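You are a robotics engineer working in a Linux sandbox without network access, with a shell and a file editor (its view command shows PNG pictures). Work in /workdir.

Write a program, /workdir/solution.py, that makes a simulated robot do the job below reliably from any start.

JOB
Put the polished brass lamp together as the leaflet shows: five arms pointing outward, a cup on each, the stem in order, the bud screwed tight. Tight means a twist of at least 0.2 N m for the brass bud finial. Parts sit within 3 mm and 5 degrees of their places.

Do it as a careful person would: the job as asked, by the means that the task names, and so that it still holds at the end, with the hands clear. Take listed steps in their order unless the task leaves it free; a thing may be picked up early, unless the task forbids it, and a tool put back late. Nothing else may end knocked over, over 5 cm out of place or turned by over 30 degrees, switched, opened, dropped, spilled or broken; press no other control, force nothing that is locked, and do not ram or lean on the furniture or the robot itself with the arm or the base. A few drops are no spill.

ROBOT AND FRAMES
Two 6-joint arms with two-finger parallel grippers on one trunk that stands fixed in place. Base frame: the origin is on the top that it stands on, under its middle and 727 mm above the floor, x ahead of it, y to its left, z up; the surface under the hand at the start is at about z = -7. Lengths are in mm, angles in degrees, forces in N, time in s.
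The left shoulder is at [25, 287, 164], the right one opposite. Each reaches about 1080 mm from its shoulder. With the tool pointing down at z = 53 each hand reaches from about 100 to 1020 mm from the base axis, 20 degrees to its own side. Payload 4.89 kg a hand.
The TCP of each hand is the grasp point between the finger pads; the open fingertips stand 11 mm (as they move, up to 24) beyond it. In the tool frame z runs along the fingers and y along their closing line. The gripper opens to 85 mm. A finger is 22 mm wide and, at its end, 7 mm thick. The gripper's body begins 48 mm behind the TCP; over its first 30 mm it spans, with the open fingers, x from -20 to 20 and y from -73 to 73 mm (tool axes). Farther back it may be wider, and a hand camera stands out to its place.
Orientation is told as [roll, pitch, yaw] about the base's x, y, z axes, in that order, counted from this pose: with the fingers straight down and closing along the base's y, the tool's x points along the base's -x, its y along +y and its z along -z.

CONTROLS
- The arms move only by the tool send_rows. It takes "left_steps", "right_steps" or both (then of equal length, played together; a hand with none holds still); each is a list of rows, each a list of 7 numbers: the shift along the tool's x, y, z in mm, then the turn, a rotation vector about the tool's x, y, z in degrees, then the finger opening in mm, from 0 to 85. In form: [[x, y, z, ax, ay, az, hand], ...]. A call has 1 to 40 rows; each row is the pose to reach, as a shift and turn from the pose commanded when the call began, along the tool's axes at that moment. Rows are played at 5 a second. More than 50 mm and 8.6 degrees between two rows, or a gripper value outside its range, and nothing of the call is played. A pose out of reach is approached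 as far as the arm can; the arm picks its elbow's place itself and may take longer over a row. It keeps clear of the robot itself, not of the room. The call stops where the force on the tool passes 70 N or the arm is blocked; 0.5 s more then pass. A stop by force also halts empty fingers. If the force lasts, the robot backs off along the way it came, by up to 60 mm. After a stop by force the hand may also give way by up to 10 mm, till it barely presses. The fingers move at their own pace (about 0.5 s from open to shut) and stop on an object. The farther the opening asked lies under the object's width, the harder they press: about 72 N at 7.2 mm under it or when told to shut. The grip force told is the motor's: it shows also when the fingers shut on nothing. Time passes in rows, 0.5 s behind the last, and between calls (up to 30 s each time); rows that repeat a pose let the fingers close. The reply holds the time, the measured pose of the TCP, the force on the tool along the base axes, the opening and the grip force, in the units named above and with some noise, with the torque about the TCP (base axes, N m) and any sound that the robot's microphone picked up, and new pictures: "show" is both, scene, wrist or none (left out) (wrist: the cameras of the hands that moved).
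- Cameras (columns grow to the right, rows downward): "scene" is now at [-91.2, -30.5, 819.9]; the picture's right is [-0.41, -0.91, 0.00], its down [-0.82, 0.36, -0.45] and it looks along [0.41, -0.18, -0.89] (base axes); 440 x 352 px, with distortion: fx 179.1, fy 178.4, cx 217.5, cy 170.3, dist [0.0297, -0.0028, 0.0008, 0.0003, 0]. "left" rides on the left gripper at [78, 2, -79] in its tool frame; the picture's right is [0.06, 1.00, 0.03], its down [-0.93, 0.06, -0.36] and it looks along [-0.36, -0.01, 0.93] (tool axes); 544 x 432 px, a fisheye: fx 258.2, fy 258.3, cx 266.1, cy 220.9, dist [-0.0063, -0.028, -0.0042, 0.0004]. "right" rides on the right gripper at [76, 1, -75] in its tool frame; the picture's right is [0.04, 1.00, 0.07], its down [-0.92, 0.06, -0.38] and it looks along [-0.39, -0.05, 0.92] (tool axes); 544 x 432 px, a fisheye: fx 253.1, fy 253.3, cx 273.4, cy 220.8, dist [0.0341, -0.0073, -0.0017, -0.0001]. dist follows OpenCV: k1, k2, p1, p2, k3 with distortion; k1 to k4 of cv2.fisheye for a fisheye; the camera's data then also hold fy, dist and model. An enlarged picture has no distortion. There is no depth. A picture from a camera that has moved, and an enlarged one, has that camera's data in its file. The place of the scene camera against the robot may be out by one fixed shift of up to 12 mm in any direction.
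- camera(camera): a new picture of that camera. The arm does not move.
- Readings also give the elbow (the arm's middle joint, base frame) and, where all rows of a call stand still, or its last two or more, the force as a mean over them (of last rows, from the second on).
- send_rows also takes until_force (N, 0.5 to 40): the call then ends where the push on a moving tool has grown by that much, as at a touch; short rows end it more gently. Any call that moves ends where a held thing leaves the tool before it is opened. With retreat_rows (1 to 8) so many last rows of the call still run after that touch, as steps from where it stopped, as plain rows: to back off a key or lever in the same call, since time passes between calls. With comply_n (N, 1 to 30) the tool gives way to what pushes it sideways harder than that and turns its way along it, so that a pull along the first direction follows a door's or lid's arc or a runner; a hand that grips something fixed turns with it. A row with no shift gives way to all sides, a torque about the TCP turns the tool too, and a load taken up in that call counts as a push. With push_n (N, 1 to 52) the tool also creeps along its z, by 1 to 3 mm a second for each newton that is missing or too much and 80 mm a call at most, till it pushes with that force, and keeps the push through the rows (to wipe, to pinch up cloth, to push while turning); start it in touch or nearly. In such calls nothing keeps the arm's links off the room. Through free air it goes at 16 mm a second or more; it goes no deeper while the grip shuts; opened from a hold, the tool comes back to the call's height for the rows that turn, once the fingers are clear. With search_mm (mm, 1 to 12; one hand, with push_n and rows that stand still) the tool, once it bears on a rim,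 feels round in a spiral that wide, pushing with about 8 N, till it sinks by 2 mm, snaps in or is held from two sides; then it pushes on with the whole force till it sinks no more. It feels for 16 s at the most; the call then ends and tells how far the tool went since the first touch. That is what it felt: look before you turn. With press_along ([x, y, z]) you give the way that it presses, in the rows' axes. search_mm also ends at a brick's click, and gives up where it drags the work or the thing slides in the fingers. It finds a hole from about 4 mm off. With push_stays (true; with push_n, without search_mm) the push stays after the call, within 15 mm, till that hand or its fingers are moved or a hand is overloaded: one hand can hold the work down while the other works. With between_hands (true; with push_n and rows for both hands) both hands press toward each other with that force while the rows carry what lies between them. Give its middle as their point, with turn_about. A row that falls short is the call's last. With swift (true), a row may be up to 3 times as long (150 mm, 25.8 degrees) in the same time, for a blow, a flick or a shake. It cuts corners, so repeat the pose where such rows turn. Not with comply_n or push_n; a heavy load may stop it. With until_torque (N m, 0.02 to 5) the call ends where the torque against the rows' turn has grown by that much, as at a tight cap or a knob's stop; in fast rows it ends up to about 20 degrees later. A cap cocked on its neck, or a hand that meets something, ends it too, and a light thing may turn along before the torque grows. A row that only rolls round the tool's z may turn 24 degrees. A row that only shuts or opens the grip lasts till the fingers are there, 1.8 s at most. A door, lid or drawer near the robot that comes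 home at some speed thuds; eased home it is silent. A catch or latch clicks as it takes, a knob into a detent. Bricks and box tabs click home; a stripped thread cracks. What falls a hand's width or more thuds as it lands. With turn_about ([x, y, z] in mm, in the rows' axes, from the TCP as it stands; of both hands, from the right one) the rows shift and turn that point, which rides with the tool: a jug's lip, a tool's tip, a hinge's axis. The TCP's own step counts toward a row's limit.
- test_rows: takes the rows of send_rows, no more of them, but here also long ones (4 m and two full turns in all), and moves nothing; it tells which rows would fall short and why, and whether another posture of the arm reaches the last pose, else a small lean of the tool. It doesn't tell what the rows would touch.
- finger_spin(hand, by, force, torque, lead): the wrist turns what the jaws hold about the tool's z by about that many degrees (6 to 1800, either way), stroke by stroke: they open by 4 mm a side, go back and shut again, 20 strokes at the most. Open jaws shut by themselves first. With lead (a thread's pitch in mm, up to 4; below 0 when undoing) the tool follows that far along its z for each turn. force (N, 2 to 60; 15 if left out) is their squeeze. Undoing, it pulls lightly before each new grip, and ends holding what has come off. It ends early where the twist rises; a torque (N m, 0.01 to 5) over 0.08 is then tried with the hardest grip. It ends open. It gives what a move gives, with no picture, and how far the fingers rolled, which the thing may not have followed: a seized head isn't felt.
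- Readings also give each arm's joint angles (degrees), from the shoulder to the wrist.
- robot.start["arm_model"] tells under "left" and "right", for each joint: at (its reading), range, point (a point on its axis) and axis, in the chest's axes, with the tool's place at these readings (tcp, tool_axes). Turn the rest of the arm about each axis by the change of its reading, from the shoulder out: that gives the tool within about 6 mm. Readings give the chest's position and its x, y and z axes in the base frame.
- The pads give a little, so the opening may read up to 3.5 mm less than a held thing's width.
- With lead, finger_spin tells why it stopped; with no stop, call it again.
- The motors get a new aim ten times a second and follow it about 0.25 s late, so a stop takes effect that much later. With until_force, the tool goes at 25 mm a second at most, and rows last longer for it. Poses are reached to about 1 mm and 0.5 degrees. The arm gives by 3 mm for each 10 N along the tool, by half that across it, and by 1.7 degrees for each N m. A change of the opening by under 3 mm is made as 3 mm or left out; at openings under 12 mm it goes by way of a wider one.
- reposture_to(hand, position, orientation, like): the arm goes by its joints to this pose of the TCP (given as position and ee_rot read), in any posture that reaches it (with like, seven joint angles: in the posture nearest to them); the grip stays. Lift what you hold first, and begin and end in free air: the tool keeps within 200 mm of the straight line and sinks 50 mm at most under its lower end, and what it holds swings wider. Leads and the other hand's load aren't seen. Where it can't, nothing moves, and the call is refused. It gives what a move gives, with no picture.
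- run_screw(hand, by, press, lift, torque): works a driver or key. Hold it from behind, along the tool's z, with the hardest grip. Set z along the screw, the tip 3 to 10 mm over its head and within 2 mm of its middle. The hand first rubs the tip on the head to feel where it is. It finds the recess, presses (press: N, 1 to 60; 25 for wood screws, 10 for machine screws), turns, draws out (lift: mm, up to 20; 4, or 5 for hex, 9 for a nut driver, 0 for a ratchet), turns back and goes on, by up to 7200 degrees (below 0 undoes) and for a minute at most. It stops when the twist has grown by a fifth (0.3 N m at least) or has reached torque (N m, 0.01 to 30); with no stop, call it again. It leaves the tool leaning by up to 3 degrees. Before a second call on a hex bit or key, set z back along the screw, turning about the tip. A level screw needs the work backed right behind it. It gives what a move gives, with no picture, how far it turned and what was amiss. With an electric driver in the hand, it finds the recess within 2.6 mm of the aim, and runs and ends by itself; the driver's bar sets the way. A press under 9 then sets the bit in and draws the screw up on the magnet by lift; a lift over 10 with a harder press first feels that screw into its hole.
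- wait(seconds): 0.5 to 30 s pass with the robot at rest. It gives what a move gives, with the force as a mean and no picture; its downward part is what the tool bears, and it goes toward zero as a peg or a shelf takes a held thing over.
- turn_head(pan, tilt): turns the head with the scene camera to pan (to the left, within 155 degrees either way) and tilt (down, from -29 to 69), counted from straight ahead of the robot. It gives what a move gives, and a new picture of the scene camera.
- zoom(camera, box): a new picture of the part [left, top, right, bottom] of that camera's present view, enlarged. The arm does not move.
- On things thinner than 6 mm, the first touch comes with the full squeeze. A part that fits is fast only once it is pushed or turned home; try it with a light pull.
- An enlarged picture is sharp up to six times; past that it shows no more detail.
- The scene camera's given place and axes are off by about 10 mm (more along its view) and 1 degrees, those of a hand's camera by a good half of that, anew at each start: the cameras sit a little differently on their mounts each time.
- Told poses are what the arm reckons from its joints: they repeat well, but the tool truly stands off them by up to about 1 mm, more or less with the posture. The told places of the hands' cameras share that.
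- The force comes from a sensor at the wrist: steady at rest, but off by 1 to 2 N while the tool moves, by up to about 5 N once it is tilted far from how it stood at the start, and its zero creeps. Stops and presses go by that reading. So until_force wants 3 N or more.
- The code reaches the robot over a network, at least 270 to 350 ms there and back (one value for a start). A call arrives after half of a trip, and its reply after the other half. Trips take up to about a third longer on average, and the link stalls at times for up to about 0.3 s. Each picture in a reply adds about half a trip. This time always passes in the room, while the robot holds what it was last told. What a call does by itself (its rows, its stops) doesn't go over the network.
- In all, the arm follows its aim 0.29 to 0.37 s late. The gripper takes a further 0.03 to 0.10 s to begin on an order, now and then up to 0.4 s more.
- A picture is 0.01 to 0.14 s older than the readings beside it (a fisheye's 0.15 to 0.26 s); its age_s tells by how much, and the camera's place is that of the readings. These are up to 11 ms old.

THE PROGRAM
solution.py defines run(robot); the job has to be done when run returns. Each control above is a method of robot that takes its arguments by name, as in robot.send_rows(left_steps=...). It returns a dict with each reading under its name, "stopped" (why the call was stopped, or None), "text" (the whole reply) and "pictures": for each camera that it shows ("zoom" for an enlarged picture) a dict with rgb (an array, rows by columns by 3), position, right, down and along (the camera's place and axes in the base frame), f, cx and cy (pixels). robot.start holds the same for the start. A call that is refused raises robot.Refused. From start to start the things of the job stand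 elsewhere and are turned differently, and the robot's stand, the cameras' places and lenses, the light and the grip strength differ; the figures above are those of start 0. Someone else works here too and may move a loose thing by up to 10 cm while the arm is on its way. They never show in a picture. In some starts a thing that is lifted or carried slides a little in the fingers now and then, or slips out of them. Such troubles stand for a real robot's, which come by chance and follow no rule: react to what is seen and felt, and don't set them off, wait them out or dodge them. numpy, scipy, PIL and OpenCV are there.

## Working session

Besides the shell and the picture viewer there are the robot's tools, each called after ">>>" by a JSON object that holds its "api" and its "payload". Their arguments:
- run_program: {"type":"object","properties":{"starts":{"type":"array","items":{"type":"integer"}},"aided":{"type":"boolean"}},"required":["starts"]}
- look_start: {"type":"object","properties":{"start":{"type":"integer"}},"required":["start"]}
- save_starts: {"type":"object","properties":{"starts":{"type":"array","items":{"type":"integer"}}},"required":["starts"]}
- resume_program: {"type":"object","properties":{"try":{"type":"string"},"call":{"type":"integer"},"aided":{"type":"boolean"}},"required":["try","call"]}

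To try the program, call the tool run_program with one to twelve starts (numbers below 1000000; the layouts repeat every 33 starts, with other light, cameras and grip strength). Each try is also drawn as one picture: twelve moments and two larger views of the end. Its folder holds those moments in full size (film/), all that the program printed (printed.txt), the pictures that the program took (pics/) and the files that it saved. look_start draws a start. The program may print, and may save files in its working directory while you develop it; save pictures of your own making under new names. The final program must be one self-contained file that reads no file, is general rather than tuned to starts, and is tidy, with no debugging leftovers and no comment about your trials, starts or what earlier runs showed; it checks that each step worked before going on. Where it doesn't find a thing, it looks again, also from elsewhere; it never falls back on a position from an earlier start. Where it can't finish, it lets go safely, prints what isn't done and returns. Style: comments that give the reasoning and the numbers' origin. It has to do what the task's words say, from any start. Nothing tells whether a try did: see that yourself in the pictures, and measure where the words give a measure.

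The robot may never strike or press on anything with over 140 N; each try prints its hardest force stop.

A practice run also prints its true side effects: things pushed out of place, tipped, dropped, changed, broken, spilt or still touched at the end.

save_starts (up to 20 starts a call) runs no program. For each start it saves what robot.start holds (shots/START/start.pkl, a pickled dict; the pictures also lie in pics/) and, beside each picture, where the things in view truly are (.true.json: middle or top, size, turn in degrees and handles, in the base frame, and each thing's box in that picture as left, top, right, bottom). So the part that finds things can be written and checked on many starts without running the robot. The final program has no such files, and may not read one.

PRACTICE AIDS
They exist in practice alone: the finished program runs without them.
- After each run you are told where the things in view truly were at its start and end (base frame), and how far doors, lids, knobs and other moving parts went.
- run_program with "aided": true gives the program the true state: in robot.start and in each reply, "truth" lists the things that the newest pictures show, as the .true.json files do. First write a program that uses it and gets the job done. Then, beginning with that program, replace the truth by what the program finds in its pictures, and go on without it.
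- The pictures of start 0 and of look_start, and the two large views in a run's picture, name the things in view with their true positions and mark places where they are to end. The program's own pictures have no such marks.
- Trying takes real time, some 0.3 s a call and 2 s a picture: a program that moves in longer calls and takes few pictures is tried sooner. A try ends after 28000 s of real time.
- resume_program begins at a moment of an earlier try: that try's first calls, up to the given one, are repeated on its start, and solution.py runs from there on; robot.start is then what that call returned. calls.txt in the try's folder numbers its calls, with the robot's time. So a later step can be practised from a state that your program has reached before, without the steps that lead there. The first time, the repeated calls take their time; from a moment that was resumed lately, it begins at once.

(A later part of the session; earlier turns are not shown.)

```bash
cd /workdir && ls && wc -l src/*.py && cat build.sh && cat src/00_head.py src/30_body.py
```

```text
__pycache__
build.sh
dev
lst.py
lst2.py
mont.py
pics
runs
shots
solution.py
src
start0
    90 src/00_head.py
   229 src/10_shapes.py
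   222 src/20_vision.py
   102 src/30_body.py
   437 src/40_rig.py
   321 src/50_find.py
   381 src/60_work.py
   302 src/70_lamp.py
  2084 total
cd /workdir; cat src/*.py > dev/lamp.py; cat dev/lamp.py $@ > solution.py
"""Puts the brass branch lamp together as its leaflet shows."""
import collections
import contextlib
import itertools
from functools import cached_property, lru_cache, partial

import cv2
import numpy as np
from scipy import ndimage
from scipy.spatial.distance import cdist
from scipy.spatial.transform import Rotation

# ----------------------------------------------------------------------------
# Geometry. Poses are 4 x 4 matrices in the base frame; mm and degrees.
# ----------------------------------------------------------------------------

EX, EY, UP = np.eye(3)
HANDS = ("left", "right")
DOWN = np.diag([-1.0, 1.0, -1.0])  # the tool's axes at roll = pitch = yaw = 0


def norm(v):
    return np.sqrt(np.einsum("...i,...i", v, v))


def unit(v):
    v = np.asarray(v, float)
    return v / np.maximum(norm(v), 1e-9)[..., None]


def rot(vector):
    return Rotation.from_rotvec(np.array(vector, float), degrees=True).as_matrix()


def rotvec(matrix):
    return Rotation.from_matrix(matrix).as_rotvec(degrees=True)


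def pose(position=(0, 0, 0), axes=np.eye(3)):
    """One pose, or a stack of them if either argument is a stack."""
    position = np.asarray(position, float)
    T = np.zeros(np.broadcast_shapes(position.shape[:-1], axes.shape[:-2]) + (4, 4))
    T[..., :3, :3], T[..., :3, 3], T[..., 3, 3] = axes, position, 1
    return T


def apply(T, points):
    return np.asarray(points, float) @ T[:3, :3].T + T[:3, 3]


def into(T, points):
    """The points as seen from the frame T."""
    return (np.asarray(points, float) - T[:3, 3]) @ T[:3, :3]


def axes_along(z, x=None):
    """Axes with the given z, and with x as near to the given one as can be."""
    z = unit(z)
    if x is None:
        x = EX if abs(z[0]) < 0.9 else EY
    y = unit(np.cross(z, x))
    return np.stack([np.cross(y, z), y, z], -1)


def angle(a, b):
    return np.degrees(np.arccos(np.clip(np.sum(unit(a) * unit(b), -1), -1, 1)))


def heading(v):
    return np.degrees(np.arctan2(v[..., 1], v[..., 0]))


def grid(xs, ys, z=0.0):
    x, y = np.meshgrid(xs, ys, indexing="ij")
    return np.stack([x, y, np.full(x.shape, float(z))], -1)


def box_distance(points, low, high):
    """Signed distance from an axis-aligned box."""
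    d = np.maximum(np.asarray(low) - points, points - np.asarray(high))
    return norm(np.maximum(d, 0)) + np.minimum(d.max(-1), 0)


def segment_distance(points, a, b):
    a, b = np.asarray(a, float), np.asarray(b, float)
    t = np.clip((points - a) @ (b - a) / ((b - a) @ (b - a)), 0, 1)
    return norm(points - a - t[..., None] * (b - a))


inv = np.linalg.inv

# ----------------------------------------------------------------------------
# The robot's body. Lengths are those of robot.start["arm_model"] for the right
# arm; the left one is its mirror image.
# ----------------------------------------------------------------------------

SHOULDER = np.array([60.0, -420.0, 164.1])
UPPER_ARM, FOREARM, SIDE_STEP, WRIST, TOOL_LENGTH = 425.0, 392.0, 134.0, 100.0, 242.0
MIRROR = {"right": np.eye(4), "left": np.diag([1.0, -1, 1, 1])}
# The joints' ranges, less a reserve, and short of the stretched elbow and the aligned wrist.
JOINT_LOW, JOINT_HIGH = np.array([[-165, -90, 14, -61, 16, -170], [165, 107, 156, 268, 164, 170]], float)


def balls(a, b, radius):
    """A row of overlapping balls from a to b."""
    count = int(np.ceil(norm(np.subtract(b, a)) / (0.9 * radius))) + 1
    return np.c_[np.linspace(a, b, count), np.full(count, float(radius))]


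def both_sides(rows):
    return np.vstack([rows, rows * (1, -1, 1, 1)])


# Balls round each link in its own frame. The arm's girths are those at which it touches things, which is
# well outside its tubes and hubs. The farther out a link, the more is added: 10 mm at the wrist, 2 on the hand.
LINKS = [np.vstack([balls((0, 0, -15), (0, 0, 15), 80), balls((0, 68, 10), (0, 135, 0), 80)]),
         np.vstack([balls((0, 136, 30), (0, 136, 55), 86), balls((0, 138, 110), (0, 138, 340), 58),
                    balls((0, 115, 406), (0, 155, 406), 91)]),
         np.vstack([balls((0, 15, 0), (0, 15, 30), 84), balls((0, 7, 70), (0, 7, 392), 72),
                    balls((0, 60, 392), (0, 100, 392), 52)]),
         balls((-20, 0, 0), (60, 0, 0), 52),
         np.vstack([balls((0, 0, -262), (0, 0, -160), 50), balls((0, 0, -135), (0, 0, -115), 43),
                    balls((0, -20, -86), (0, 20, -86), 26),                                     # palm
                    *(balls((x, -18, -58), (x, 18, -58), 11) for x in (-11, 0, 11)),
                    balls((48, 0, -112), (60, 0, -106), 17), balls((72, 0, -97), (88, 0, -95), 23),   # camera
                    both_sides(balls((-41, 8, -93), (-41, 8, -108), 17))])]                     # cable box


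def fingertip(opening):
    """How far the fingertips stand beyond the TCP: they swing on links 57 mm long."""
    return np.sqrt(57.0 ** 2 - (opening / 2 - 5) ** 2) - 32.5


def finger_balls(opening):
    y, z = opening / 2, fingertip(opening)
    across = [(11, y + dy, z, 0) for dy in (0, 7.5)]                                 # the tip's corners
    across += [(7.5, y + 3.8, z - dz, 3.8) for dz in np.linspace(3.8, 34, 6)]        # pad
    across += [(3, y + 9.5, z - 11, 5.5), (3, y + 11, z - 21, 6.5), (5, y + 14, z - 33, 8),   # its back
               (6, y + 22, z - 49, 11), (13, y + 7.5, z - 45, 7.5)]                  # knuckles
    across += [(12, y + 7.5 + t * (5.7 - y), z - 45 - t * (z + 32.5), 9) for t in (0.25, 0.5, 0.75)]
    across += [(4, y + 25 + t * (35 - y), z - 51 - t * (z + 29), 13) for t in (0.33, 0.67, 1)]
    return both_sides(np.array([(x, y, z, r) for half, y, z, r in across
                                for x in np.linspace(-half, half, 2 if half < 7 else 3)]))


def link_frames(side, q):
    """The frames of the five LINKS for joint angles q (..., 6); the last is the tool's."""
    def turn(axis, by, at=(0, 0, 0)):
        return pose(at, rot(np.multiply.outer(by.ravel(), axis)).reshape(by.shape + (3, 3)))

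    q = np.moveaxis(q, -1, 0)
    frames = [turn(UP, q[0], SHOULDER)]
    for joint in (turn(EY, q[1]), turn(EY, q[2], UPPER_ARM * UP), turn(EY, -q[3], (0, SIDE_STEP, FOREARM)),
                  turn(EX, 90 - q[4], WRIST * EX) @ pose(axes=DOWN) @ turn(UP, q[5], TOOL_LENGTH * UP)):
        frames.append(frames[-1] @ joint)
    frames = [MIRROR[side] @ frame for frame in frames]
    return frames[:-1] + [frames[-1] @ MIRROR[side]]


def joints_for(side, T):
    """Joint angles for tool poses, with the elbow up as at the start; NaN where out of reach."""
    T = MIRROR[side] @ T @ MIRROR[side]
    along = T[..., :3, 2]
    wrist = T[..., :3, 3] - TOOL_LENGTH * along - SHOULDER
    ahead = np.sqrt(np.maximum(wrist[..., 0] ** 2 + wrist[..., 1] ** 2 - SIDE_STEP ** 2, 0))
    pan = np.arctan2(wrist[..., 1], wrist[..., 0]) - np.arctan2(SIDE_STEP, ahead)
    forward = np.stack([np.cos(pan), np.sin(pan), 0 * pan], -1)
    sideways = np.einsum("...i,...ij", np.cross(UP, forward), T[..., :3, :3])   # in the tool's axes
    pitch = np.arctan2(-np.sum(along * forward, -1), -along[..., 2])
    x, z = ahead - WRIST * np.cos(pitch), wrist[..., 2] + WRIST * np.sin(pitch)
    elbow = np.arccos(np.clip((x * x + z * z - UPPER_ARM ** 2 - FOREARM ** 2) / (2 * UPPER_ARM * FOREARM), -1, 1))
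    lift = np.arctan2(x, z) - np.arctan2(FOREARM * np.sin(elbow), UPPER_ARM + FOREARM * np.cos(elbow))
    q = np.degrees(np.stack([(pan + np.pi) % (2 * np.pi) - np.pi, lift, elbow, lift + elbow - pitch,
                             np.arccos(np.clip(sideways[..., 2], -1, 1)),
                             np.arctan2(sideways[..., 0], sideways[..., 1])], -1))
    # With the wrist nearly over the shoulder, the first joint would whip round.
    reached = np.all((q >= JOINT_LOW) & (q <= JOINT_HIGH), -1) & (ahead > 60)
    return np.where(reached[..., None], q, np.nan)


def carried(frames, rows):
    """Balls that ride on a frame, or on each of a stack of frames."""
    centres = rows[:, :3] @ np.swapaxes(frames[..., :3, :3], -1, -2) + frames[..., None, :3, 3]
    return np.concatenate([centres, np.broadcast_to(rows[:, 3:], centres.shape[:-1] + (1,))], -1)


# What stands fixed in the base frame: the arms' pedestals and the scene camera's mast.
TRUNK = Thing(Shape("trunk", [Tube((0, 0, 0), (0, 0, 45), 50), Block((-115, -35, 70), (78, 35, 110)),
                              Tube((0, 0, 100), (-105, 0, 550), 28), Tube((-105, 0, 550), (-160, 0, 800), 36),
                              Tube((-170, 0, 840), (-110, 0, 830), 85)]), margin=4)
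PEDESTAL = Shape("pedestal", [Tube((0, 0, 40), (0, 0, 50), 96)])
PEDESTALS = {side: Thing(PEDESTAL, pose(apply(MIRROR[side], SHOULDER * (1, 1, 0))), 3) for side in HANDS}
```

```bash
cd /workdir && cat src/40_rig.py
```

```text
# ----------------------------------------------------------------------------
# The workplace, and moving in it. The robot keeps clear only of itself, so
# every way is checked here against the furniture and all that has been seen.
# ----------------------------------------------------------------------------

# The furniture is told in the bench frame, which is found from the mat: its origin lies
# in the mat's top, x runs across the mat to the back wall. Measured on rectified pictures.
MAT = Block((-150, -640, -9), (150, 180, 0))
TABLE = Block((-400, -1400, -80), (400, 545, -9))
RACK = Block((-135, -53, 0), (135, -27, 35))


def furniture(bench):
    def slope(name, foot, lean, low, high, margin):
        return Thing(Shape(name, [Block(low, high)]), bench @ pose(foot, rot(lean * EY)), margin)

    walls = [Block((400, -2000, -800), (900, 1000, 2000)), Block((-1200, -2000, -800), (-750, 1000, 2000)),
             Block((-1200, 545, -800), (900, 1000, 2000)), Block((-1200, -2000, -800), (900, -1400, 2000)),
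             Block((100, -2000, 755), (400, 1000, 2000)),          # shelf
             Block((-300, -1190, -9), (-80, -860, 35))]            # a crumpled shirt
    return [Thing(Shape("table", [TABLE, MAT]), bench), Thing(Shape("rack", [RACK]), bench),
            slope("leaflet", (175, 0, -9), 19.4, (0, -100, 0), (200, 325, 320), 10),
            Thing(Shape("walls", walls), bench, 20),
            slope("brackets", (400, 0, 590), -56.6, (0, -1400, 0), (200, 545, 300), 5)]


HEADROOM = 66    # mm over the mat: ways between places pass above any loose part, seen or not
BERTH = 12       # mm kept from everything on those ways
LEVERS = np.array([10, 10, 10, 6, 5, 2.5])   # mm that the hand moves for a degree of each joint, about
ROW_SHIFT, ROW_TURN = 46, 8                  # just under what one row may move
GIVE = 0.3                                   # mm that the arm yields to a newton along the tool


def strain(q):
    """A cost for joint angles within 30 degrees of their limits."""
    return 3 * np.maximum(30 - np.minimum(q - JOINT_LOW, JOINT_HIGH - q), 0).sum(-1)


def around(point, distances, elevations, headings=range(0, 360, 30)):
    """Places to look at a point from."""
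    return np.array([point + d * rot(h * UP) @ rot(-e * EY) @ EX
                     for d in distances for e in elevations for h in headings])


# A straight way between a tool pose T and free air: `out` is the shift, q the joint angles along it.
Way = collections.namedtuple("Way", "cost T out q load opening")


class Trouble(Exception):
    """A step did not work out."""


class NoWay(Trouble):
    """An arm cannot get there."""


class Rig:
    """The robot with what it knows of its surroundings."""

    def __init__(self, robot):
        self.robot, self.reading = robot, robot.start
        self.bench, self.room, self.things, self.holes = np.eye(4), [], [], {}   # `holes` are the rack's
        self.headroom = ROD_TOP + 10   # until it is known where the rod stands
        self.hands = [Hand(self, side) for side in HANDS]
        self.hands[0].other, self.hands[1].other = self.hands[::-1]
        self.workers = list(self.hands)   # a hand whose camera cannot be calibrated only makes room
        self.random, self.whim = np.random.default_rng(0), 0   # `whim` shuffles the costs, to try a step another way
        self.lost_at = None               # where a part went missing

    def call(self, control, **arguments):
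        try:
            reply = getattr(self.robot, control)(**arguments)
        except self.robot.Refused as refusal:
            raise Trouble(f"{control} was refused: {refusal}") from None
        if "left_position" in reply:
            self.reading = reply
        return reply

    def set_bench(self, bench, doubt=0):
        self.bench, self.room = bench, furniture(bench)
        for thing in self.room[1:]:
            thing.margin += doubt

    def lose(self, part):
        self.things.remove(part)
        self.lost_at = part.centre

    def whims(self, count):
        return self.random.uniform(0, self.whim, count)

    @contextlib.contextmanager
    def without(self, part, but_with=()):
        """For planning ahead, to when a part has been picked up or others have been put on."""
        things, self.things = self.things, [t for t in self.things if t is not part] + list(but_with)
        try:
            yield
        finally:
            self.things = things

    def face(self, point, eyes, costs=0, but=(), hands=None, beside=False):
        """Brings the camera that gets there best to one of the eyes. Gives its hand, or None.

        The other arm makes room, unless the camera is to stand `beside` it.
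        """
        options = [(*hand.vantage(point, eyes, costs, but, beside), hand) for hand in hands or self.workers]
        for _, q, hand in sorted(options, key=lambda option: option[0]):
            with contextlib.suppress(NoWay):
                if q is not None:
                    if beside:
                        hand.travel(q)
                    else:
                        hand.go([q])
                    return hand
        return None

    def zoom(self, camera, whole, point, radius):
        """An enlarged picture of a ball round a point. `whole` is the camera's present view."""
        middle = np.clip(whole.project(point), 0, whole.size)
        half = max(radius * whole.scale(point), whole.size[0] / 12)   # no more detail past six times
        low, high = np.clip([middle - half, middle + half], 0, whole.size).round().astype(int)
        return self.call("zoom", camera=camera, box=[*map(int, low), *map(int, high)])["pictures"]["zoom"]


class Hand:
    def __init__(self, rig, side):
        self.rig, self.side, self.other = rig, side, None
        self.aim, self.opening = self.T, 85.0   # as last commanded
        self.held = None                        # a Thing in the tool's frame
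        self.way_out = None                     # while the tool is down among things: the pose that it came from
        self.lens = rig.reading["pictures"][side]
        self.camera, self.mount = inv(self.T) @ View(self.lens).told, np.eye(4)
        self.shoulder = Thing(Shape("shoulder", [Tube((0, 0, -15), (0, 0, 200), 93)]), pose(apply(MIRROR[side], SHOULDER)))

    def read(self, name):
        return np.array(self.rig.reading[f"{self.side}_{name}"], float)

    @property
    def T(self):
        return pose(self.read("position"),
                    Rotation.from_euler("xyz", self.read("ee_rot"), degrees=True).as_matrix() @ DOWN)

    @property
    def q(self):
        return np.delete(self.read("joint angles"), 2)   # the third reading is no real joint

    # --- Clearance

    def links(self, q, opening, load):
        """The balls round each link for joint angles. The last link has the fingers, and any balls in `load`."""
        tool = np.vstack([LINKS[-1], finger_balls(opening), *load])
        return [carried(f, rows) for f, rows in zip(link_frames(self.side, q), LINKS[:-1] + [tool])]

    def body(self, q=None, count=len(LINKS), load=None):
        """So many links of this arm as an obstacle, as it stands or at all the given joint angles."""
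        load = load or self.held
        links = self.links(self.q if q is None else q, self.opening, [np.r_[load.centre, load.shape.radius]] if load else [])
        return Thing(Shape("robot arm", [Balls(np.concatenate(links[:count], -2).reshape(-1, 4))]), margin=8)

    def obstacles(self, *but):
        return [t for t in self.rig.room + self.rig.things if t not in but] + [TRUNK, PEDESTALS[self.other.side]]

    def clearance(self, q, obstacles, opening, held=None):
        """For each row of joint angles: the least gap to the obstacles and to the arm itself
        (gaps over 60 mm count as 60), and the height of the lowest point over the mat."""
        if held:
            opening = max(opening, held.grip.width)
        links = self.links(q, opening, [np.pad(apply(held.T, held.shape.skin), ((0, 0), (0, 1)))] if held else [])
        body, outer = np.concatenate(links, 1), np.concatenate(links[2:], 1)
        least = np.full(len(q), 60.0)
        for thing, rows in [(t, body) for t in obstacles] + [(PEDESTALS[self.side], outer)]:
            near = norm(rows[..., :3] - thing.centre) - rows[..., 3] < thing.shape.radius + thing.margin + 60
            if near.any():
                gaps = np.full(near.shape, 60.0)
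                gaps[near] = thing.distance(rows[near][:, :3]) - rows[near][:, 3]
                least = np.minimum(least, gaps.min(1))
        for i, (inner, hand) in enumerate(zip(np.concatenate(links[:3], 1), links[-1][:, 4:])):
            # The hand's place against its own arm is well known, so a gap there counts threefold.
            least[i] = min(least[i], 3 * (cdist(inner[:, :3], hand[:, :3]) - inner[:, 3:] - hand[:, 3]).min())
        return least, (outer[..., 2] - outer[..., 3]).min(1) - self.rig.bench[2, 3]

    def leeway(self, q, obstacles, opening, held=None):
        """Clearance for ways between places, which also keep the headroom."""
        least, lowest = self.clearance(q, obstacles, opening, held)
        return np.minimum(least, lowest - self.rig.headroom)

    def is_posture(self, q):
        """For each row of joint angles: whether it is how the arm would reach that tool pose."""
        return norm(joints_for(self.side, link_frames(self.side, q)[-1]) - q) < 1

    def can_swing(self, q):
        """For each row of joint angles: whether the shoulder, which stands far out, can turn that far."""
        pans = np.arange(JOINT_LOW[0], JOINT_HIGH[0], 3)
        rows = self.links(np.outer(pans, np.eye(6)[0]), 85, [])[0]
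        gaps = np.min([(t.distance(rows[..., :3]) - rows[..., 3]).min(1) for t in self.obstacles()], 0)
        barred = pans[gaps < min(BERTH, np.interp(self.q[0], pans, gaps) - 3)]
        return ~np.any((q[:, :1] - barred) * (self.q[0] - barred) < 0, 1)

    def way_to(self, poses, opening, loads, rise, berth, part=None):
        """The cheapest Way to one of the tool poses that keeps `berth` mm from all but the ground, or None.

        `loads` are the part in the frame of each pose. The way leads straight up, by `rise` at least;
        if it is to pick up a `part` that stands in no hole, it may lead back along the fingers instead.
        """
        q = joints_for(self.side, poses)
        crowding = np.maximum(450 - self.other.shoulder.distance(poses[:, :3, 3] - 200 * poses[:, :3, 2]), 0)
        askew = 200 * np.abs(poses[:, 2, 1]) + 3 * np.maximum(angle(poses[:, :3, 2], -UP) - 45, 0)   # level jaws are best
        costs = askew + strain(q) + 0.03 * norm((q - self.q) * LEVERS) + 0.3 * crowding + self.rig.whims(len(q))
        costs[~self.can_swing(q)] = np.inf
        order = np.argsort(costs)[:np.isfinite(costs).sum()]
        if not len(order):
            return None
        ground = self.rig.room[:2 if part and part.pegged else 1]   # the table, and the rack
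        others = self.obstacles(part, *ground) + [self.other.shoulder]
        order = order[self.clearance(q[order], ground, min(opening, 52))[0] > 0.3]   # closing fingers reach farther
        lengths, best = np.r_[0:30:7.5, 30:rise + 200:15], None
        for i, slant in itertools.product(order, range(2 if part and not part.pegged else 1)):
            if best and costs[i] + 30 * slant >= best.cost or self.clearance(q[[i]], others, opening)[0] < berth:
                continue
            out = -poses[i, :3, 2] if slant else UP
            line = joints_for(self.side, pose(np.outer(lengths, out)) @ poses[i])
            line = line[:np.argmax(np.r_[np.isnan(line[:, 0]), True])]
            room = self.leeway(line, self.obstacles() + [self.other.shoulder], opening, loads[i])
            free = np.flatnonzero((room > BERTH) & (lengths[:len(line)] >= rise))
            if not len(free):
                continue
            line = line[:free[0] + 1]
            least = self.clearance(line, others, opening)[0].min()
            if part:   # it may start in touch with a neighbour, but must not be lifted into anything
                gaps = self.clearance(line, others, opening, loads[i])[0]
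                least = min(least, 3 * (gaps.min() - min(gaps[0], 0)) + 6)
            cost = costs[i] + 30 * slant + 1.5 * max(12 - least, 0) ** 2
            if least > berth and (not best or cost < best.cost):
                best = Way(cost, poses[i], lengths[free[0]] * out, line, loads[i], opening)
        return best

    # --- Moving

    def send(self, poses, **options):
        """Plays tool poses as rows. Gives why it was stopped, or None."""
        for first in range(0, len(poses), 40):
            steps = inv(self.aim) @ np.array(poses[first:first + 40])
            rows = np.c_[steps[:, :3, 3], rotvec(steps[:, :3, :3]), np.full(len(steps), self.opening)]
            reply = self.rig.call("send_rows", **{f"{self.side}_steps": rows.round(3).tolist()}, **options)
            # What the links touch, the wrist cannot feel; only the reply's text tells of it.
            stopped = reply["stopped"] or ("leant on something" if "leant on" in reply["text"] else None)
            self.aim = self.T if stopped else self.aim @ steps[-1]
            if self.held and (self.read("finger_gap") < 3 or "left the tool" in (stopped or "")):
                lost, self.held, self.rig.lost_at = self.held, None, self.T[:3, 3]
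                self.opening = lost.grip.opening
                raise Trouble(f"the {lost.shape.name} slipped out of the fingers")
            if stopped:
                return stopped
        return None

    def follow(self, poses):
        """Plays poses that are expected to touch nothing, and checks the arrival."""
        way = np.array([self.aim, *poses])
        stopped = self.send([*poses, poses[-1]])   # the arm lags by about a row
        if stopped:
            if self.way_out is None:
                self.way_out = way[max(norm((way - self.T)[:, :3, 3]).argmin() - 1, 0)]
            raise Trouble(f"the {self.side} arm {stopped}")
        # Rows count from the commanded pose, which is not told. The tool sticks up to 0.5 mm off
        # it, so a reading corrects the reckoning only in part, unless the two are far apart.
        off = inv(self.aim) @ self.T
        off = np.r_[off[:3, 3], rotvec(off[:3, :3])]
        self.aim = self.T if norm(off) > 1.5 else nudge(self.aim, 0.25 * off)
        if norm(off) > 15:
            raise Trouble(f"the {self.side} arm fell short")

    def straight(self, goal, step, start=None):
        """Poses on the straight way to a goal, at most `step` mm apart."""
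        start = self.aim if start is None else start
        way = inv(start) @ goal
        shift, turn = way[:3, 3], rotvec(way[:3, :3])
        share = np.linspace(0, 1, 2 + int(max(norm(shift) / step, norm(turn) / ROW_TURN)))[1:, None]
        return list(start @ pose(share * shift, rot(share * turn)))

    def move(self, goal, step=30):
        self.follow(self.straight(goal, step))

    def feel(self, poses, force):
        """Plays poses on a straight line until the tool meets so many newtons. Gives the mm left to go."""
        goal, along = poses[-1], unit(poses[-1][:3, 3] - self.aim[:3, 3])
        stopped = self.send(poses, until_force=force)
        short = (goal - self.T)[:3, 3] @ along
        if "as much as was asked" in (stopped or ""):   # the commanded pose then stays on the line
            self.aim = pose(-short * along) @ goal
        elif not stopped and short > 2 + GIVE * force:
            self.aim = self.T
            raise Trouble(f"the {self.side} arm fell short")
        return short

    def withdraw(self):
        """Feels its way back into free air, unless it is there."""
        goal, self.way_out = self.way_out, None
        if goal is not None and norm(way := (goal - self.aim)[:3, 3]) > 5:
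            if norm(way[:2]) < 8:   # straight up, off any guide
                way[:2] = 0
            if self.feel(self.straight(pose(way) @ self.aim, 5), 15) > 8:
                raise Trouble(f"the {self.side} hand caught on something")

    def grip(self, opening):
        self.opening = float(opening)
        self.send([self.aim])
        return float(self.read("finger_gap"))

    def route(self, goal):
        """Corners of a free way in joint space: trees grown from both ends, then cut short."""
        start, obstacles, random = self.q, self.obstacles() + [self.other.body()], self.rig.random
        ends = np.array([start, goal])
        cramped = self.leeway(ends, obstacles, self.opening, self.held)

        def free_part(a, b):
            q = np.linspace(a, b, 2 + int(norm((b - a) * LEVERS) / BERTH))[1:]
            # Close to an end that is cramped itself, it is enough to gain room.
            needed = np.minimum((cramped - 3 + 0.1 * cdist(q * LEVERS, ends * LEVERS)).min(1), BERTH)
            free = self.leeway(q, obstacles, self.opening, self.held) >= needed
            free &= self.is_posture(q) | (norm((q - start) * LEVERS) < 60)
            return q[:np.argmin(np.r_[free, False])], free.all()

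        def grow(tree, target):
            branch = min(tree, key=lambda b: norm((b[-1] - target) * LEVERS))
            q, reached = free_part(branch[-1], target)
            if reached or len(q) > 4:
                tree.append(branch + [target if reached else q[-3]])
            return reached

        trees = [[start]], [[goal]]
        for attempt in range(400):
            one, two = trees[attempt % 2], trees[1 - attempt % 2]
            if attempt:
                spread = min(60 + 6 * attempt, 500)   # try small detours first, upward ones above all
                detour = (random.normal(size=6) - (0, 0.7, 0.7, 0.8, 0, 0)) * spread / LEVERS
                grow(one, np.clip(start + random.random() * (goal - start) + detour, JOINT_LOW, JOINT_HIGH))
            if grow(two, one[-1][-1]):
                break
        else:
            raise NoWay(f"no free way for the {self.side} arm")
        corners = trees[0][-1] + trees[1][-1][-2::-1]
        for _ in range(2 * (len(corners) > 2)):   # once from either end
            rest = [q for a, b in zip(corners, corners[1:]) for q in np.linspace(a, b, 4)[1:]]
            corners = corners[:1]
            while rest:
                far = next((i for i in range(len(rest) - 1, 0, -1) if free_part(corners[-1], rest[i])[1]), 0)
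                corners, rest = corners + [rest[far]], rest[far + 1:]
            corners.reverse()
        return corners

    def travel(self, goal):
        """Goes to joint angles by a free way."""
        if norm((goal - self.q) * LEVERS) < 3:
            return
        corners, self.way_out = self.route(goal), None
        for a, b in zip(corners, corners[1:]):   # a call for each leg, as the arm would cut the corners
            fine = link_frames(self.side, np.linspace(a, b, 1000))[-1]
            steps = inv(fine[:-1]) @ fine[1:]
            rows = np.cumsum(np.maximum(norm(steps[:, :3, 3]) / ROW_SHIFT, norm(rotvec(steps[:, :3, :3])) / ROW_TURN))
            marks = np.linspace(0, rows[-1], 2 + int(rows[-1]))[1:-1]
            self.follow([*fine[np.searchsorted(rows, marks)], fine[-1]])

    def park(self, shape, gap):
        """Moves this arm well away from a shape, unless it is `gap` mm clear of it already."""
        def room(q):
            return self.clearance(q, [Thing(shape, margin=150)], self.opening, self.held)[0] + 150

        if room(self.q[None])[0] > gap:
            return
        # Either the tool points down from a more or less folded arm, or the arm just shifts aside.
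        folds = (0, 95), (-15, 112), (-30, 125), (-45, 110), (-45, 140), (-60, 125), (-20, 60)
        parks = np.vstack([[(pan, lift, elbow, lift + elbow, 90, 0) for pan in range(-150, 151, 15) for lift, elbow in folds],
                           self.q + self.rig.random.normal(size=(150, 6)) * (20, 20, 20, 15, 10, 20)])
        obstacles = self.obstacles() + [self.other.body()]
        parks = parks[self.is_posture(parks) & self.can_swing(parks)]
        parks = parks[np.minimum(self.leeway(parks, obstacles, self.opening, self.held), room(parks) + 3) > BERTH]
        costs = 0.15 * norm((parks - self.q) * LEVERS) + strain(parks) - room(parks) + self.rig.whims(len(parks))
        for q in parks[np.argsort(costs)[:12:4]]:
            with contextlib.suppress(NoWay):
                return self.travel(q)
        raise NoWay(f"the {self.side} arm cannot make room")

    def go(self, q, load=None):
        """Has the other arm make room for a row of joint angles and any load to come, and goes to the last of them."""
        work = [q[0], q[len(q) // 2], q[-1]]
        try:
            self.other.park(self.body(np.array([*np.linspace(self.q, q[-1], 6)[1:-1], *work]), load=load).shape, 45)
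        except NoWay:   # then this arm has to go round it
            self.other.park(self.body(np.array(work), load=load).shape, 45)
        self.travel(q[-1])

    # --- Looking

    def gripper(self, with_camera=True):
        """The hand as it hides things."""
        gap = float(self.read("finger_gap"))
        pads = [Block((-11.5, y, fingertip(gap) - 38), (11.5, y + 8, fingertip(gap) + 0.5))
                for y in (gap / 2, -gap / 2 - 8)]
        rows = np.vstack([finger_balls(gap), LINKS[-1][(LINKS[-1][:, 0] == 0) | with_camera]])
        return Thing(Shape("gripper", pads + [Balls(rows)]), self.T)

    def vantage(self, point, eyes, costs, but, beside):
        """The cheapest (cost, joint angles) that put the camera at one of `eyes`, facing a point."""
        costs = costs + np.zeros(len(eyes))
        probes = point + np.vstack([np.zeros(3), 15 * np.eye(3)[:2], -15 * np.eye(3)[:2]])
        walls = [t for t in self.obstacles(*but) if t is not self.rig.room[0]] + [PEDESTALS[self.side]]
        obstacles = self.obstacles() + [self.other.shoulder]
        if beside:
            walls += [self.other.gripper(), self.other.body(count=4)]
            obstacles.append(Thing(self.other.body().shape, margin=50))   # which leaves that arm room to work
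        costs += [600 * np.any([t.hides(eye, probes) for t in walls if t.distance(point) > 0], 0).mean() for eye in eyes]
        # The point is kept 10 degrees over the picture's middle, away from the fingers.
        rolls = pose(axes=rot(np.outer(np.arange(0, 360, 30), UP)) @ rot(-10 * EX)) @ inv(self.camera @ self.mount)
        q = joints_for(self.side, np.concatenate([pose(eye, axes_along(point - eye)) @ rolls for eye in eyes]))
        costs = np.repeat(costs, len(rolls)) + 0.25 * norm((q - self.q) * LEVERS) + strain(q)
        costs[~self.can_swing(q)] = np.inf
        order = np.argsort(costs)[:np.isfinite(costs).sum()]
        for some in (order[i:i + 30] for i in range(0, len(order), 30)):
            for i in some[self.leeway(q[some], obstacles, self.opening, self.held) > BERTH]:
                if not self.body(q[i], 4).hides(eyes[i // len(rolls)], point[None])[0]:
                    return costs[i], q[i]
        return np.inf, None

    def look(self, point=None, radius=None, but=()):
        """The camera's whole view, or an enlarged one of a ball round a point."""
        if point is None:
            picture = self.rig.call("camera", camera=self.side)["pictures"][self.side]
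        else:
            whole = View(self.lens)
            whole.T = self.T @ self.camera @ self.mount
            picture = self.rig.zoom(self.side, whole, point, radius)
        blockers = [Thing(t.shape, t.T) for t in self.rig.things + self.rig.room[1:3] if t not in but]
        for hand in self.rig.hands:
            blockers += [hand.gripper(hand is not self), hand.body(count=4), PEDESTALS[hand.side]]
            if hand.held and hand.held not in but:
                blockers.append(Thing(hand.held.shape, hand.T @ hand.held.T, 1))
        return View(picture, self.mount, blockers + [TRUNK])
```

```bash
cd /workdir && cat src/50_find.py
```

```text
# ----------------------------------------------------------------------------
# Finding the mat, the foot and the loose parts.
# ----------------------------------------------------------------------------

MAT_MIDDLE, BRAID = (MAT.low + MAT.high) * (0.5, 0.5, 0), 6   # a light braid, 6 mm wide, hems the dark mat


def find_mat(views, guess, reach, turns, cell, slack):
    """The bench frame that lays the mat's outline best on the braid, and how much braid was seen.

    It looks `reach` mm round the guess; the views may disagree by `slack` mm.
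    """
    sides = np.round(((MAT.high - MAT.low)[:2] - BRAID) / cell).astype(int)
    spare, beside = round(reach / cell), round(7 / cell) + 1
    ground = grid(*((np.arange(-spare, n + spare + 1) - n / 2) * cell for n in sides))
    frames = [guess @ pose(MAT_MIDDLE, rot(turn * UP)) for turn in turns]
    scores = np.zeros((len(views), len(turns), 2 * spare + 1, 2 * spare + 1), np.float32)
    for view, maps in zip(views, scores):
        green = np.log(view.rgb[..., 1].astype(np.float32) + 16)
        for frame, score in zip(frames, maps):
            uv = view.project(apply(frame, ground))
            light, red = sample(green, uv), sample(view.channels[..., 1], uv) * view.within(uv)
            for axis, inward in itertools.product((0, 1), (1, -1)):
                # The braid is much lighter than the red mat on one side, and no darker than the table.
                inner, outer = (light - np.roll(light, -way * beside, axis) for way in (inward, -inward))
                braid = np.clip(np.minimum(inner, outer + 0.08) / 0.25, 0, 1) \
                    * np.clip(np.roll(red, -inward * beside, axis) / 0.15 - 1.3, 0, 1)
                run = np.cumsum(np.moveaxis(braid, axis, 0), 1)
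                run = run[:2 * spare + 1] if inward > 0 else run[sides[axis]:]
                score += np.moveaxis(run[:, sides[1 - axis]:] - run[:, :2 * spare + 1], 0, axis) / (2 * sides.sum())
    window = np.array([1, round(slack / cell), round(slack / cell)])
    agreed = sum(ndimage.maximum_filter(s, 2 * window + 1) + 0.1 * s for s in scores)
    k, *shift = np.unravel_index(agreed.argmax(), agreed.shape)
    return frames[k] @ pose(np.r_[np.subtract(shift, spare) * cell, 0] - MAT_MIDDLE), agreed.max() / 1.1


TWO_ENDED = (BALL, COLUMN, COLLAR)   # these are the same either way up


def attitudes(shape, sight):
    """The ways that a loose part may lie, about 15 degrees apart. `sight` points to the camera."""
    if shape is BRANCH:   # on either side, where its plate's rim tips it by 3 degrees, or leaning on something
        return [rot(turn * UP) @ rot(tip * EY) @ rot(side * roll * EX) for turn in range(0, 360, 10)
                for tip in (-3, -21, 15) for roll in (90, 62, 118) for side in (1, -1)]
    return [axes_along(sight) @ rot(roll * UP) @ rot(aspect * EY)
            for aspect in range(0, 91 if shape in TWO_ENDED else 181, 15)
            for roll in np.linspace(0, 360, max(round(24 * np.sin(np.radians(aspect))), 1), endpoint=False)]


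def height_over_ground(bench, points):
    p = into(bench, points)
    on_mat = np.all((p[..., :2] > MAT.low[:2]) & (p[..., :2] < MAT.high[:2]), -1)
    return p[..., 2] - np.where(on_mat, 0, TABLE.high[2])


def on_ground(bench, part):
    """Whether a part rests on the bench, and not in the rack or on the lamp."""
    return height_over_ground(bench, apply(part.T, part.shape.skin)).min() < 10


def settled(bench, shape, T, eye):
    """The pose slid along the line of sight until the part rests on the mat or the table."""
    sight = eye - apply(T, shape.centre)
    for _ in range(2):
        T = pose(-sight / sight[2] * height_over_ground(bench, apply(T, shape.skin)).min()) @ T
    return T


def fit_lying(bench, shape, T, views, reaches=(3, 2, 1.5, 1, 0.7, 0.7), lean=10):
    """Refines the pose of a part that rests on the bench."""
    for reach in reaches:
        T, support = fit(shape, settled(bench, shape, T, views[0].eye), views, [reach], (3, 3, 0.1, lean, lean, lean))
    return T, support


def recognise(rig, view, place, radius, kinds, but=()):
    """The part that lies within `radius` of a place, as a Thing, or None if none is plain to see."""
    fits = []
    for shape in kinds:
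        coarse = view.shrunk(place, 24 / min(shape.radius, 35))   # so that 15 degrees make a few pixels
        shifts = disc(radius, 1.5 / coarse.scale(place))
        poses = pose(place, np.array(attitudes(shape, view.eye - place))) @ pose(-shape.centre)
        guesses = [(T, 10) for score, T in sweep(coarse, shape, poses, shifts)[:5] if score > 0.3]
        if shape is not BRANCH:
            guesses += [(T, 0) for _, T in sweep(coarse, shape, [pose(place - shape.centre)], shifts)]
        for T, lean in guesses:
            T, support = fit_lying(rig.bench, shape, T, [view], lean=lean)
            if all(t.distance(apply(T, shape.centre)) > 6 for t in rig.things if t not in but):
                fits.append((proof(support) + 3 * (not lean), lean, Thing(shape, T)))
    if not fits:
        return None
    _, lean, best = max(fits, key=lambda f: f[0])
    best.T, support = fit_lying(rig.bench, best.shape, best.T, [view], (2, 1, 0.7, 0.7), lean)
    rival = max([0] + [p for p, _, t in fits if t.shape is not best.shape and norm(t.centre - best.centre) < 20])
    in_view = view.part_in_view(best.shape, best.T)
    note("recognise", view, place=place, best=(best.shape.name, best.T), share=share(support), proof=proof(support), rival=rival, in_view=in_view)
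    lead = 2 if abs(unit(view.eye - best.centre) @ best.axis) > 0.96 else 1.3   # end on, all turned parts are mere rings
    return best if share(support) > 0.64 and proof(support) > max(lead * rival, 20) and in_view > 0.65 else None


def glints(rig, view, spot):
    """Yields the places in a whole view that look like brass and are not explained, the plainest first."""
    cell, along = 2, np.arange(-330, 330, 2)
    plan = grid(along, along, -3) + into(rig.bench, spot) * (1, 1, 0)
    ground = apply(rig.bench, plan)
    rough = ground[1::3, 1::3]
    clear = good_sight(view, rough.reshape(-1, 3), 1.15).reshape(rough.shape[:2])
    off_braid = np.abs(box_distance(plan[..., :2], MAT.low[:2], MAT.high[:2]) + 1) > 10
    flat = sample(view.channels, view.project(ground))
    gx, gy = (cv2.Sobel(flat, cv2.CV_32F, *d, scale=1 / 8) for d in ((1, 0), (0, 1)))
    known, tried = list(rig.things), np.zeros(ground.shape[:2], bool)
    for _ in range(10):
        for thing in set(rig.things) - set(known):
            clear &= ~thing.hides(view.eye, rough.reshape(-1, 3)).reshape(clear.shape)
        known = list(rig.things)
        mask = np.kron(ndimage.minimum_filter(clear, 5), np.ones((3, 3), np.float32))
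        # A straight edge has slopes in one direction only; a part has them in all.
        xx, xy, yy = (cv2.GaussianBlur((a * b).sum(-1) * mask * off_braid, (0, 0), 12 / cell)
                      for a, b in ((gx, gx), (gx, gy), (gy, gy)))
        busy = np.sqrt(np.maximum((xx + yy) / 2 - np.hypot((xx - yy) / 2, xy), 0))
        # Brass has far more green than blue, unlike the mat, the braid and the robot.
        yellow = ndimage.maximum_filter(cv2.blur(flat[..., 2] * mask, (3, 3)), 15)
        score = busy * np.clip(4 * yellow - 1.2, 0, 1) * mask * ~tried
        peak = np.unravel_index(score.argmax(), score.shape)
        if score[peak] < 0.025:
            return
        tried |= norm(ground - ground[peak]) < 30
        sight = view.eye - ground[peak]
        note("glint", None, score=score[peak], busy=busy[peak], yellow=yellow[peak])
        yield ground[peak] + sight / sight[2] * (14 - height_over_ground(rig.bench, ground[peak]))


def good_sight(view, points, stretch=1.0):
    """Which points are in view, near enough and from high enough to make out a part."""
    sight = view.eye - points
    good = (norm(sight) < 480 * stretch) & (angle(sight, UP) < 46 * stretch)
    good[good] = view.sees(points[good], 12)
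    return good


STEM = (BELL, BALL, COLUMN, BOWL, COLLAR)
KIT = collections.Counter([*STEM, BUD] + 5 * [BRANCH, CUP])


def known_parts(rig):
    return collections.Counter(t.shape for t in rig.things + [h.held for h in rig.hands] if t and t.shape in KIT)


def missing_parts(rig):
    return KIT - known_parts(rig)


def survey(rig, looks=16):
    """Looks over the bench until all parts of the kit are known; first near the place where one went missing."""
    find_branches(rig)
    near, rig.lost_at = rig.lost_at, None
    cells = grid(np.arange(-390, 391, 20), np.arange(-1000, 531, 20), 8)
    far = MAT.distance(cells) if near is None else norm((cells - into(rig.bench, near))[..., :2])
    chance, cells = np.exp(-far / 80), apply(rig.bench, cells)
    for thing in rig.room[1:] + rig.things + [TRUNK, *PEDESTALS.values()]:
        chance *= np.minimum(thing.distance(cells), thing.distance(cells + 40 * UP)) > 5
    for _ in range(looks):
        missing = missing_parts(rig)
        if not missing:
            return
        spot = cells.reshape(-1, 3)[np.argmax(ndimage.gaussian_filter(chance, 4) * chance ** 0.3)]
        eyes = around(spot, [300, 380], [58, 72])
        hand = rig.face(spot, eyes, rig.random.uniform(0, 60, len(eyes)))
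        chance[norm(cells - spot) < (30 if hand else 100)] *= 0.1
        if not hand:
            continue
        whole = hand.look()
        note("whole", whole, spot=spot)
        seen = ndimage.binary_erosion(good_sight(whole, cells.reshape(-1, 3)).reshape(chance.shape))
        left = np.where(seen, 0.01, 1)
        for place in glints(rig, whole, spot):
            kinds = [shape for shape in KIT if shape is not BRANCH or shape in missing]
            if whole.sees(place[None]).all() and (part := recognise(rig, hand.look(place, 70), place, 32, kinds)):
                rig.things.append(part)
            else:   # worth a look from elsewhere
                left[norm(cells - place) < 40] = 0.5
        chance *= left
        surplus = known_parts(rig) - KIT   # then one of that kind was mistaken: all get another look
        for part in [t for t in rig.things if t.shape in surplus and on_ground(rig.bench, t)]:
            rig.things.remove(part)
            chance[norm(cells - part.centre) < 40] = 3


def fit_foot(view, guesses, radius, doubt=(10, 10, 10, 0.5, 0.5, 0)):
    """Finds the foot within `radius` of any of the guessed poses; gives its pose and share of support."""
    best = sweep(view.shrunk(guesses[0][:3, 3], 0.6), PLAIN_FOOT, guesses, disc(radius, 2.5))
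    T, support = fit(PLAIN_FOOT, best[0][1] if best else guesses[0], [view], (5, 4, 3, 2, 1.5, 1, 1), doubt)
    return pose(T[:3, 3], guesses[0][:3, :3]), share(support)


def turned_to_sockets(T, views):
    """The foot's pose turned about the rod so that its sockets lie on the seen ones."""
    def support(turned):
        return sum(edge_equations(view, SOCKETS, turned, 1.0)[3].sum() for view in views)

    return max((T @ pose(axes=rot(turn * UP)) for turn in range(-36, 36, 2)), key=support)


def spot_foot(rig):
    """Looks for the foot, wherever on the mat it stands. Gives its pose, the hand and its whole view."""
    guesses = pose(apply(rig.bench, grid(np.arange(-200, 201, 40), np.arange(-640, 181, 40)).reshape(-1, 3)))
    for offset in (0, 0, -200, 200):
        spot = apply(rig.bench, MAT_MIDDLE + offset * EY)
        eyes = around(spot, [450, 500], [66, 74])
        hand = rig.face(spot, eyes, rig.random.uniform(0, 60, len(eyes)))
        if hand:
            whole = hand.look()
            T = fit_foot(whole, guesses, 30)[0]
            T, seen = fit_foot(hand.look(apply(T, 60 * UP), 110), [T], 20)
            note("spot", whole, T=T, share=seen)
            if seen > 0.5:
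                return T, hand, whole
    raise Trouble("the foot was not found")


def calibrate(hand, foot):
    """Measures the foot's place and the camera's true place on the hand together, from four sides.

    Once the foot's place is known, it is kept, and two sides will do for the other hand.
    """
    hub, views, places, known = apply(foot.T, 80 * UP), [], [], not foot.margin
    home = heading(hand.shoulder.T[:3, 3] - hub)
    for elevation, turn in ((45, -70), (65, 0), (32, 30), (55, 100), (50, -30), (60, 60), (70, 180), (40, -120)):
        eyes = around(hub, [260, 340, 420], [elevation], home + turn + np.array([-20, 0, 20]))
        if len(views) < 4 and hand.rig.face(hub, eyes, 3 * norm(eyes - hub), [foot], [hand]):
            view = hand.look(hub, 80, [foot])
            T, seen = fit_foot(view, [foot.T], 35)
            note("foot", view, T=T, share=seen)
            if seen > 0.5:
                views.append(view)
                places.append(T[:3, 3] - (view.eye - view.told[:3, 3]))
    if len(views) < 3 - known:
        raise Trouble("the foot could not be seen from enough sides")
    # First the shifts alone: the foot stands where it was seen, plus the camera's shift.
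    doubt = np.array(3 * [0.5 if known else 50] + [1e-3, 1e-3, 5] + [10, 10, 10, 1, 1, 1])
    shifts = solve(np.vstack([np.c_[np.eye(3), -v.told[:3, :3]] for v in views]), np.ravel(places - foot.T[:3, 3]),
                   np.ones(3 * len(views)), 1 / np.r_[doubt[:3], doubt[6:9]] ** 2)
    T, mount = pose(shifts[:3]) @ foot.T, pose(shifts[3:])
    for reach in (4, 3, 2, 1.5, 1.2, 1, 0.7, 0.7):
        for view in views:
            view.T = view.told @ mount
        if reach == 1:
            T = turned_to_sockets(T, views)
        own, lens, offsets, support = map(np.concatenate, zip(*(edge_equations(v, FOOT, T, reach) for v in views)))
        gone = np.r_[(T - foot.T)[:3, 3] @ T[:3, :3], 0, 0, 0, mount[:3, 3], rotvec(mount[:3, :3])]
        step = solve(np.c_[own, lens], offsets, support / reach ** 2, 1 / doubt ** 2, -gone)
        T, mount = nudge(T, step[:6], FOOT.centre), nudge(mount, step[6:])
    note("calibrated", None, side=hand.side, T=T, mount=mount, share=share(support))
    if share(support) < 0.6:
        raise Trouble("the views of the foot disagree")
    hand.mount, foot.T, foot.margin = mount, T, 0


def is_empty(rig, hole):
    return all(t.distance(apply(hole, 10 * UP)) > 10 for t in rig.things)


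def find_branches(rig):
    """Finds the branches that stand in the rack's five holes, whichever way they point.

    They tell the rack's place better than the mat does, so the bench is moved to suit them.
    """
    middle, offsets = apply(rig.bench, (0, 0, 40)), []
    for _ in range(2 if rig.holes else 4):
        eyes = around(middle, [300], [55, 65])
        hand = missing_parts(rig)[BRANCH] and rig.face(middle, eyes, rig.random.uniform(0, 100, len(eyes)))
        for x in range(-112, 113, 56) if hand else []:
            hole = rig.bench @ pose((x, -40, 34.5))
            if not is_empty(rig, hole):
                continue
            view = hand.look(hole[:3, 3], 95)
            poses = [hole @ pose(axes=rot(turn * UP) @ rot(3 * EY)) for turn in range(0, 360, 90)]
            for _, T in sweep(view.shrunk(middle, 1.0), BRANCH, poses, disc(10, 1))[:1]:
                T, support = fit(BRANCH, T, [view], FINE, (3, 3, 0.05, 2, 2, 3))
                note("branch", view, T=T, off=into(hole, T[:3, 3]), share=share(support))
                if share(support) > 0.42:
                    rig.things.append(Thing(BRANCH, T))
                    rig.holes[x] = pose(apply(T, -PEG / 2 * UP) + PEG / 2 * UP, axes_along(UP, T[:3, 0]))
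                    offsets.append((T - hole)[:3, 3] * (1, 1, 0))
    if offsets:
        rig.set_bench(pose(np.median(offsets, 0)) @ rig.bench)


def spot_bench(rig, again):
    """A first idea of the bench from the pictures at the start. If need be, the head looks about for more."""
    views = [View(picture) for picture in rig.robot.start["pictures"].values()]
    for pans in ((), (-30, 0, 30))[again:]:
        views += [View(rig.call("turn_head", pan=pan, tilt=60)["pictures"]["scene"]) for pan in pans]
        # The mat may lie anywhere in the arms' reach ahead, more or less across the robot.
        bench, braid = find_mat(views, pose((350, 350, 4)), 560, np.arange(-48, 40, 2), 5, 15)
        if braid > 0.7:
            return bench
    raise Trouble("the mat was not found")


def get_bearings(rig, again=False):
    """Finds the bench and the foot, and calibrates both hand cameras. Gives the foot."""
    bench = spot_bench(rig, again)
    rig.set_bench(bench, 25)
    for hand in rig.hands:   # up over the rod, wherever that is
        if hand.T[2, 3] < ROD_TOP + 70:
            hand.move(pose((ROD_TOP + 75 - hand.T[2, 3]) * UP) @ hand.T)
    T, hand, whole = spot_foot(rig)
    foot = Thing(FOOT, T, 20)
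    rig.things, rig.headroom = [foot], HEADROOM
    calibrate(hand, foot)
    whole.T, bench[2, 3] = whole.told @ hand.mount, foot.T[2, 3]
    bench, braid = find_mat([whole], bench, 45, np.arange(-3, 3.1, 0.25), 1.5, 0)
    note("bench", None, T=bench, braid=braid)
    rig.set_bench(bench)
    try:
        calibrate(hand.other, foot)
    except Trouble:
        rig.workers = [hand]
    return foot
```

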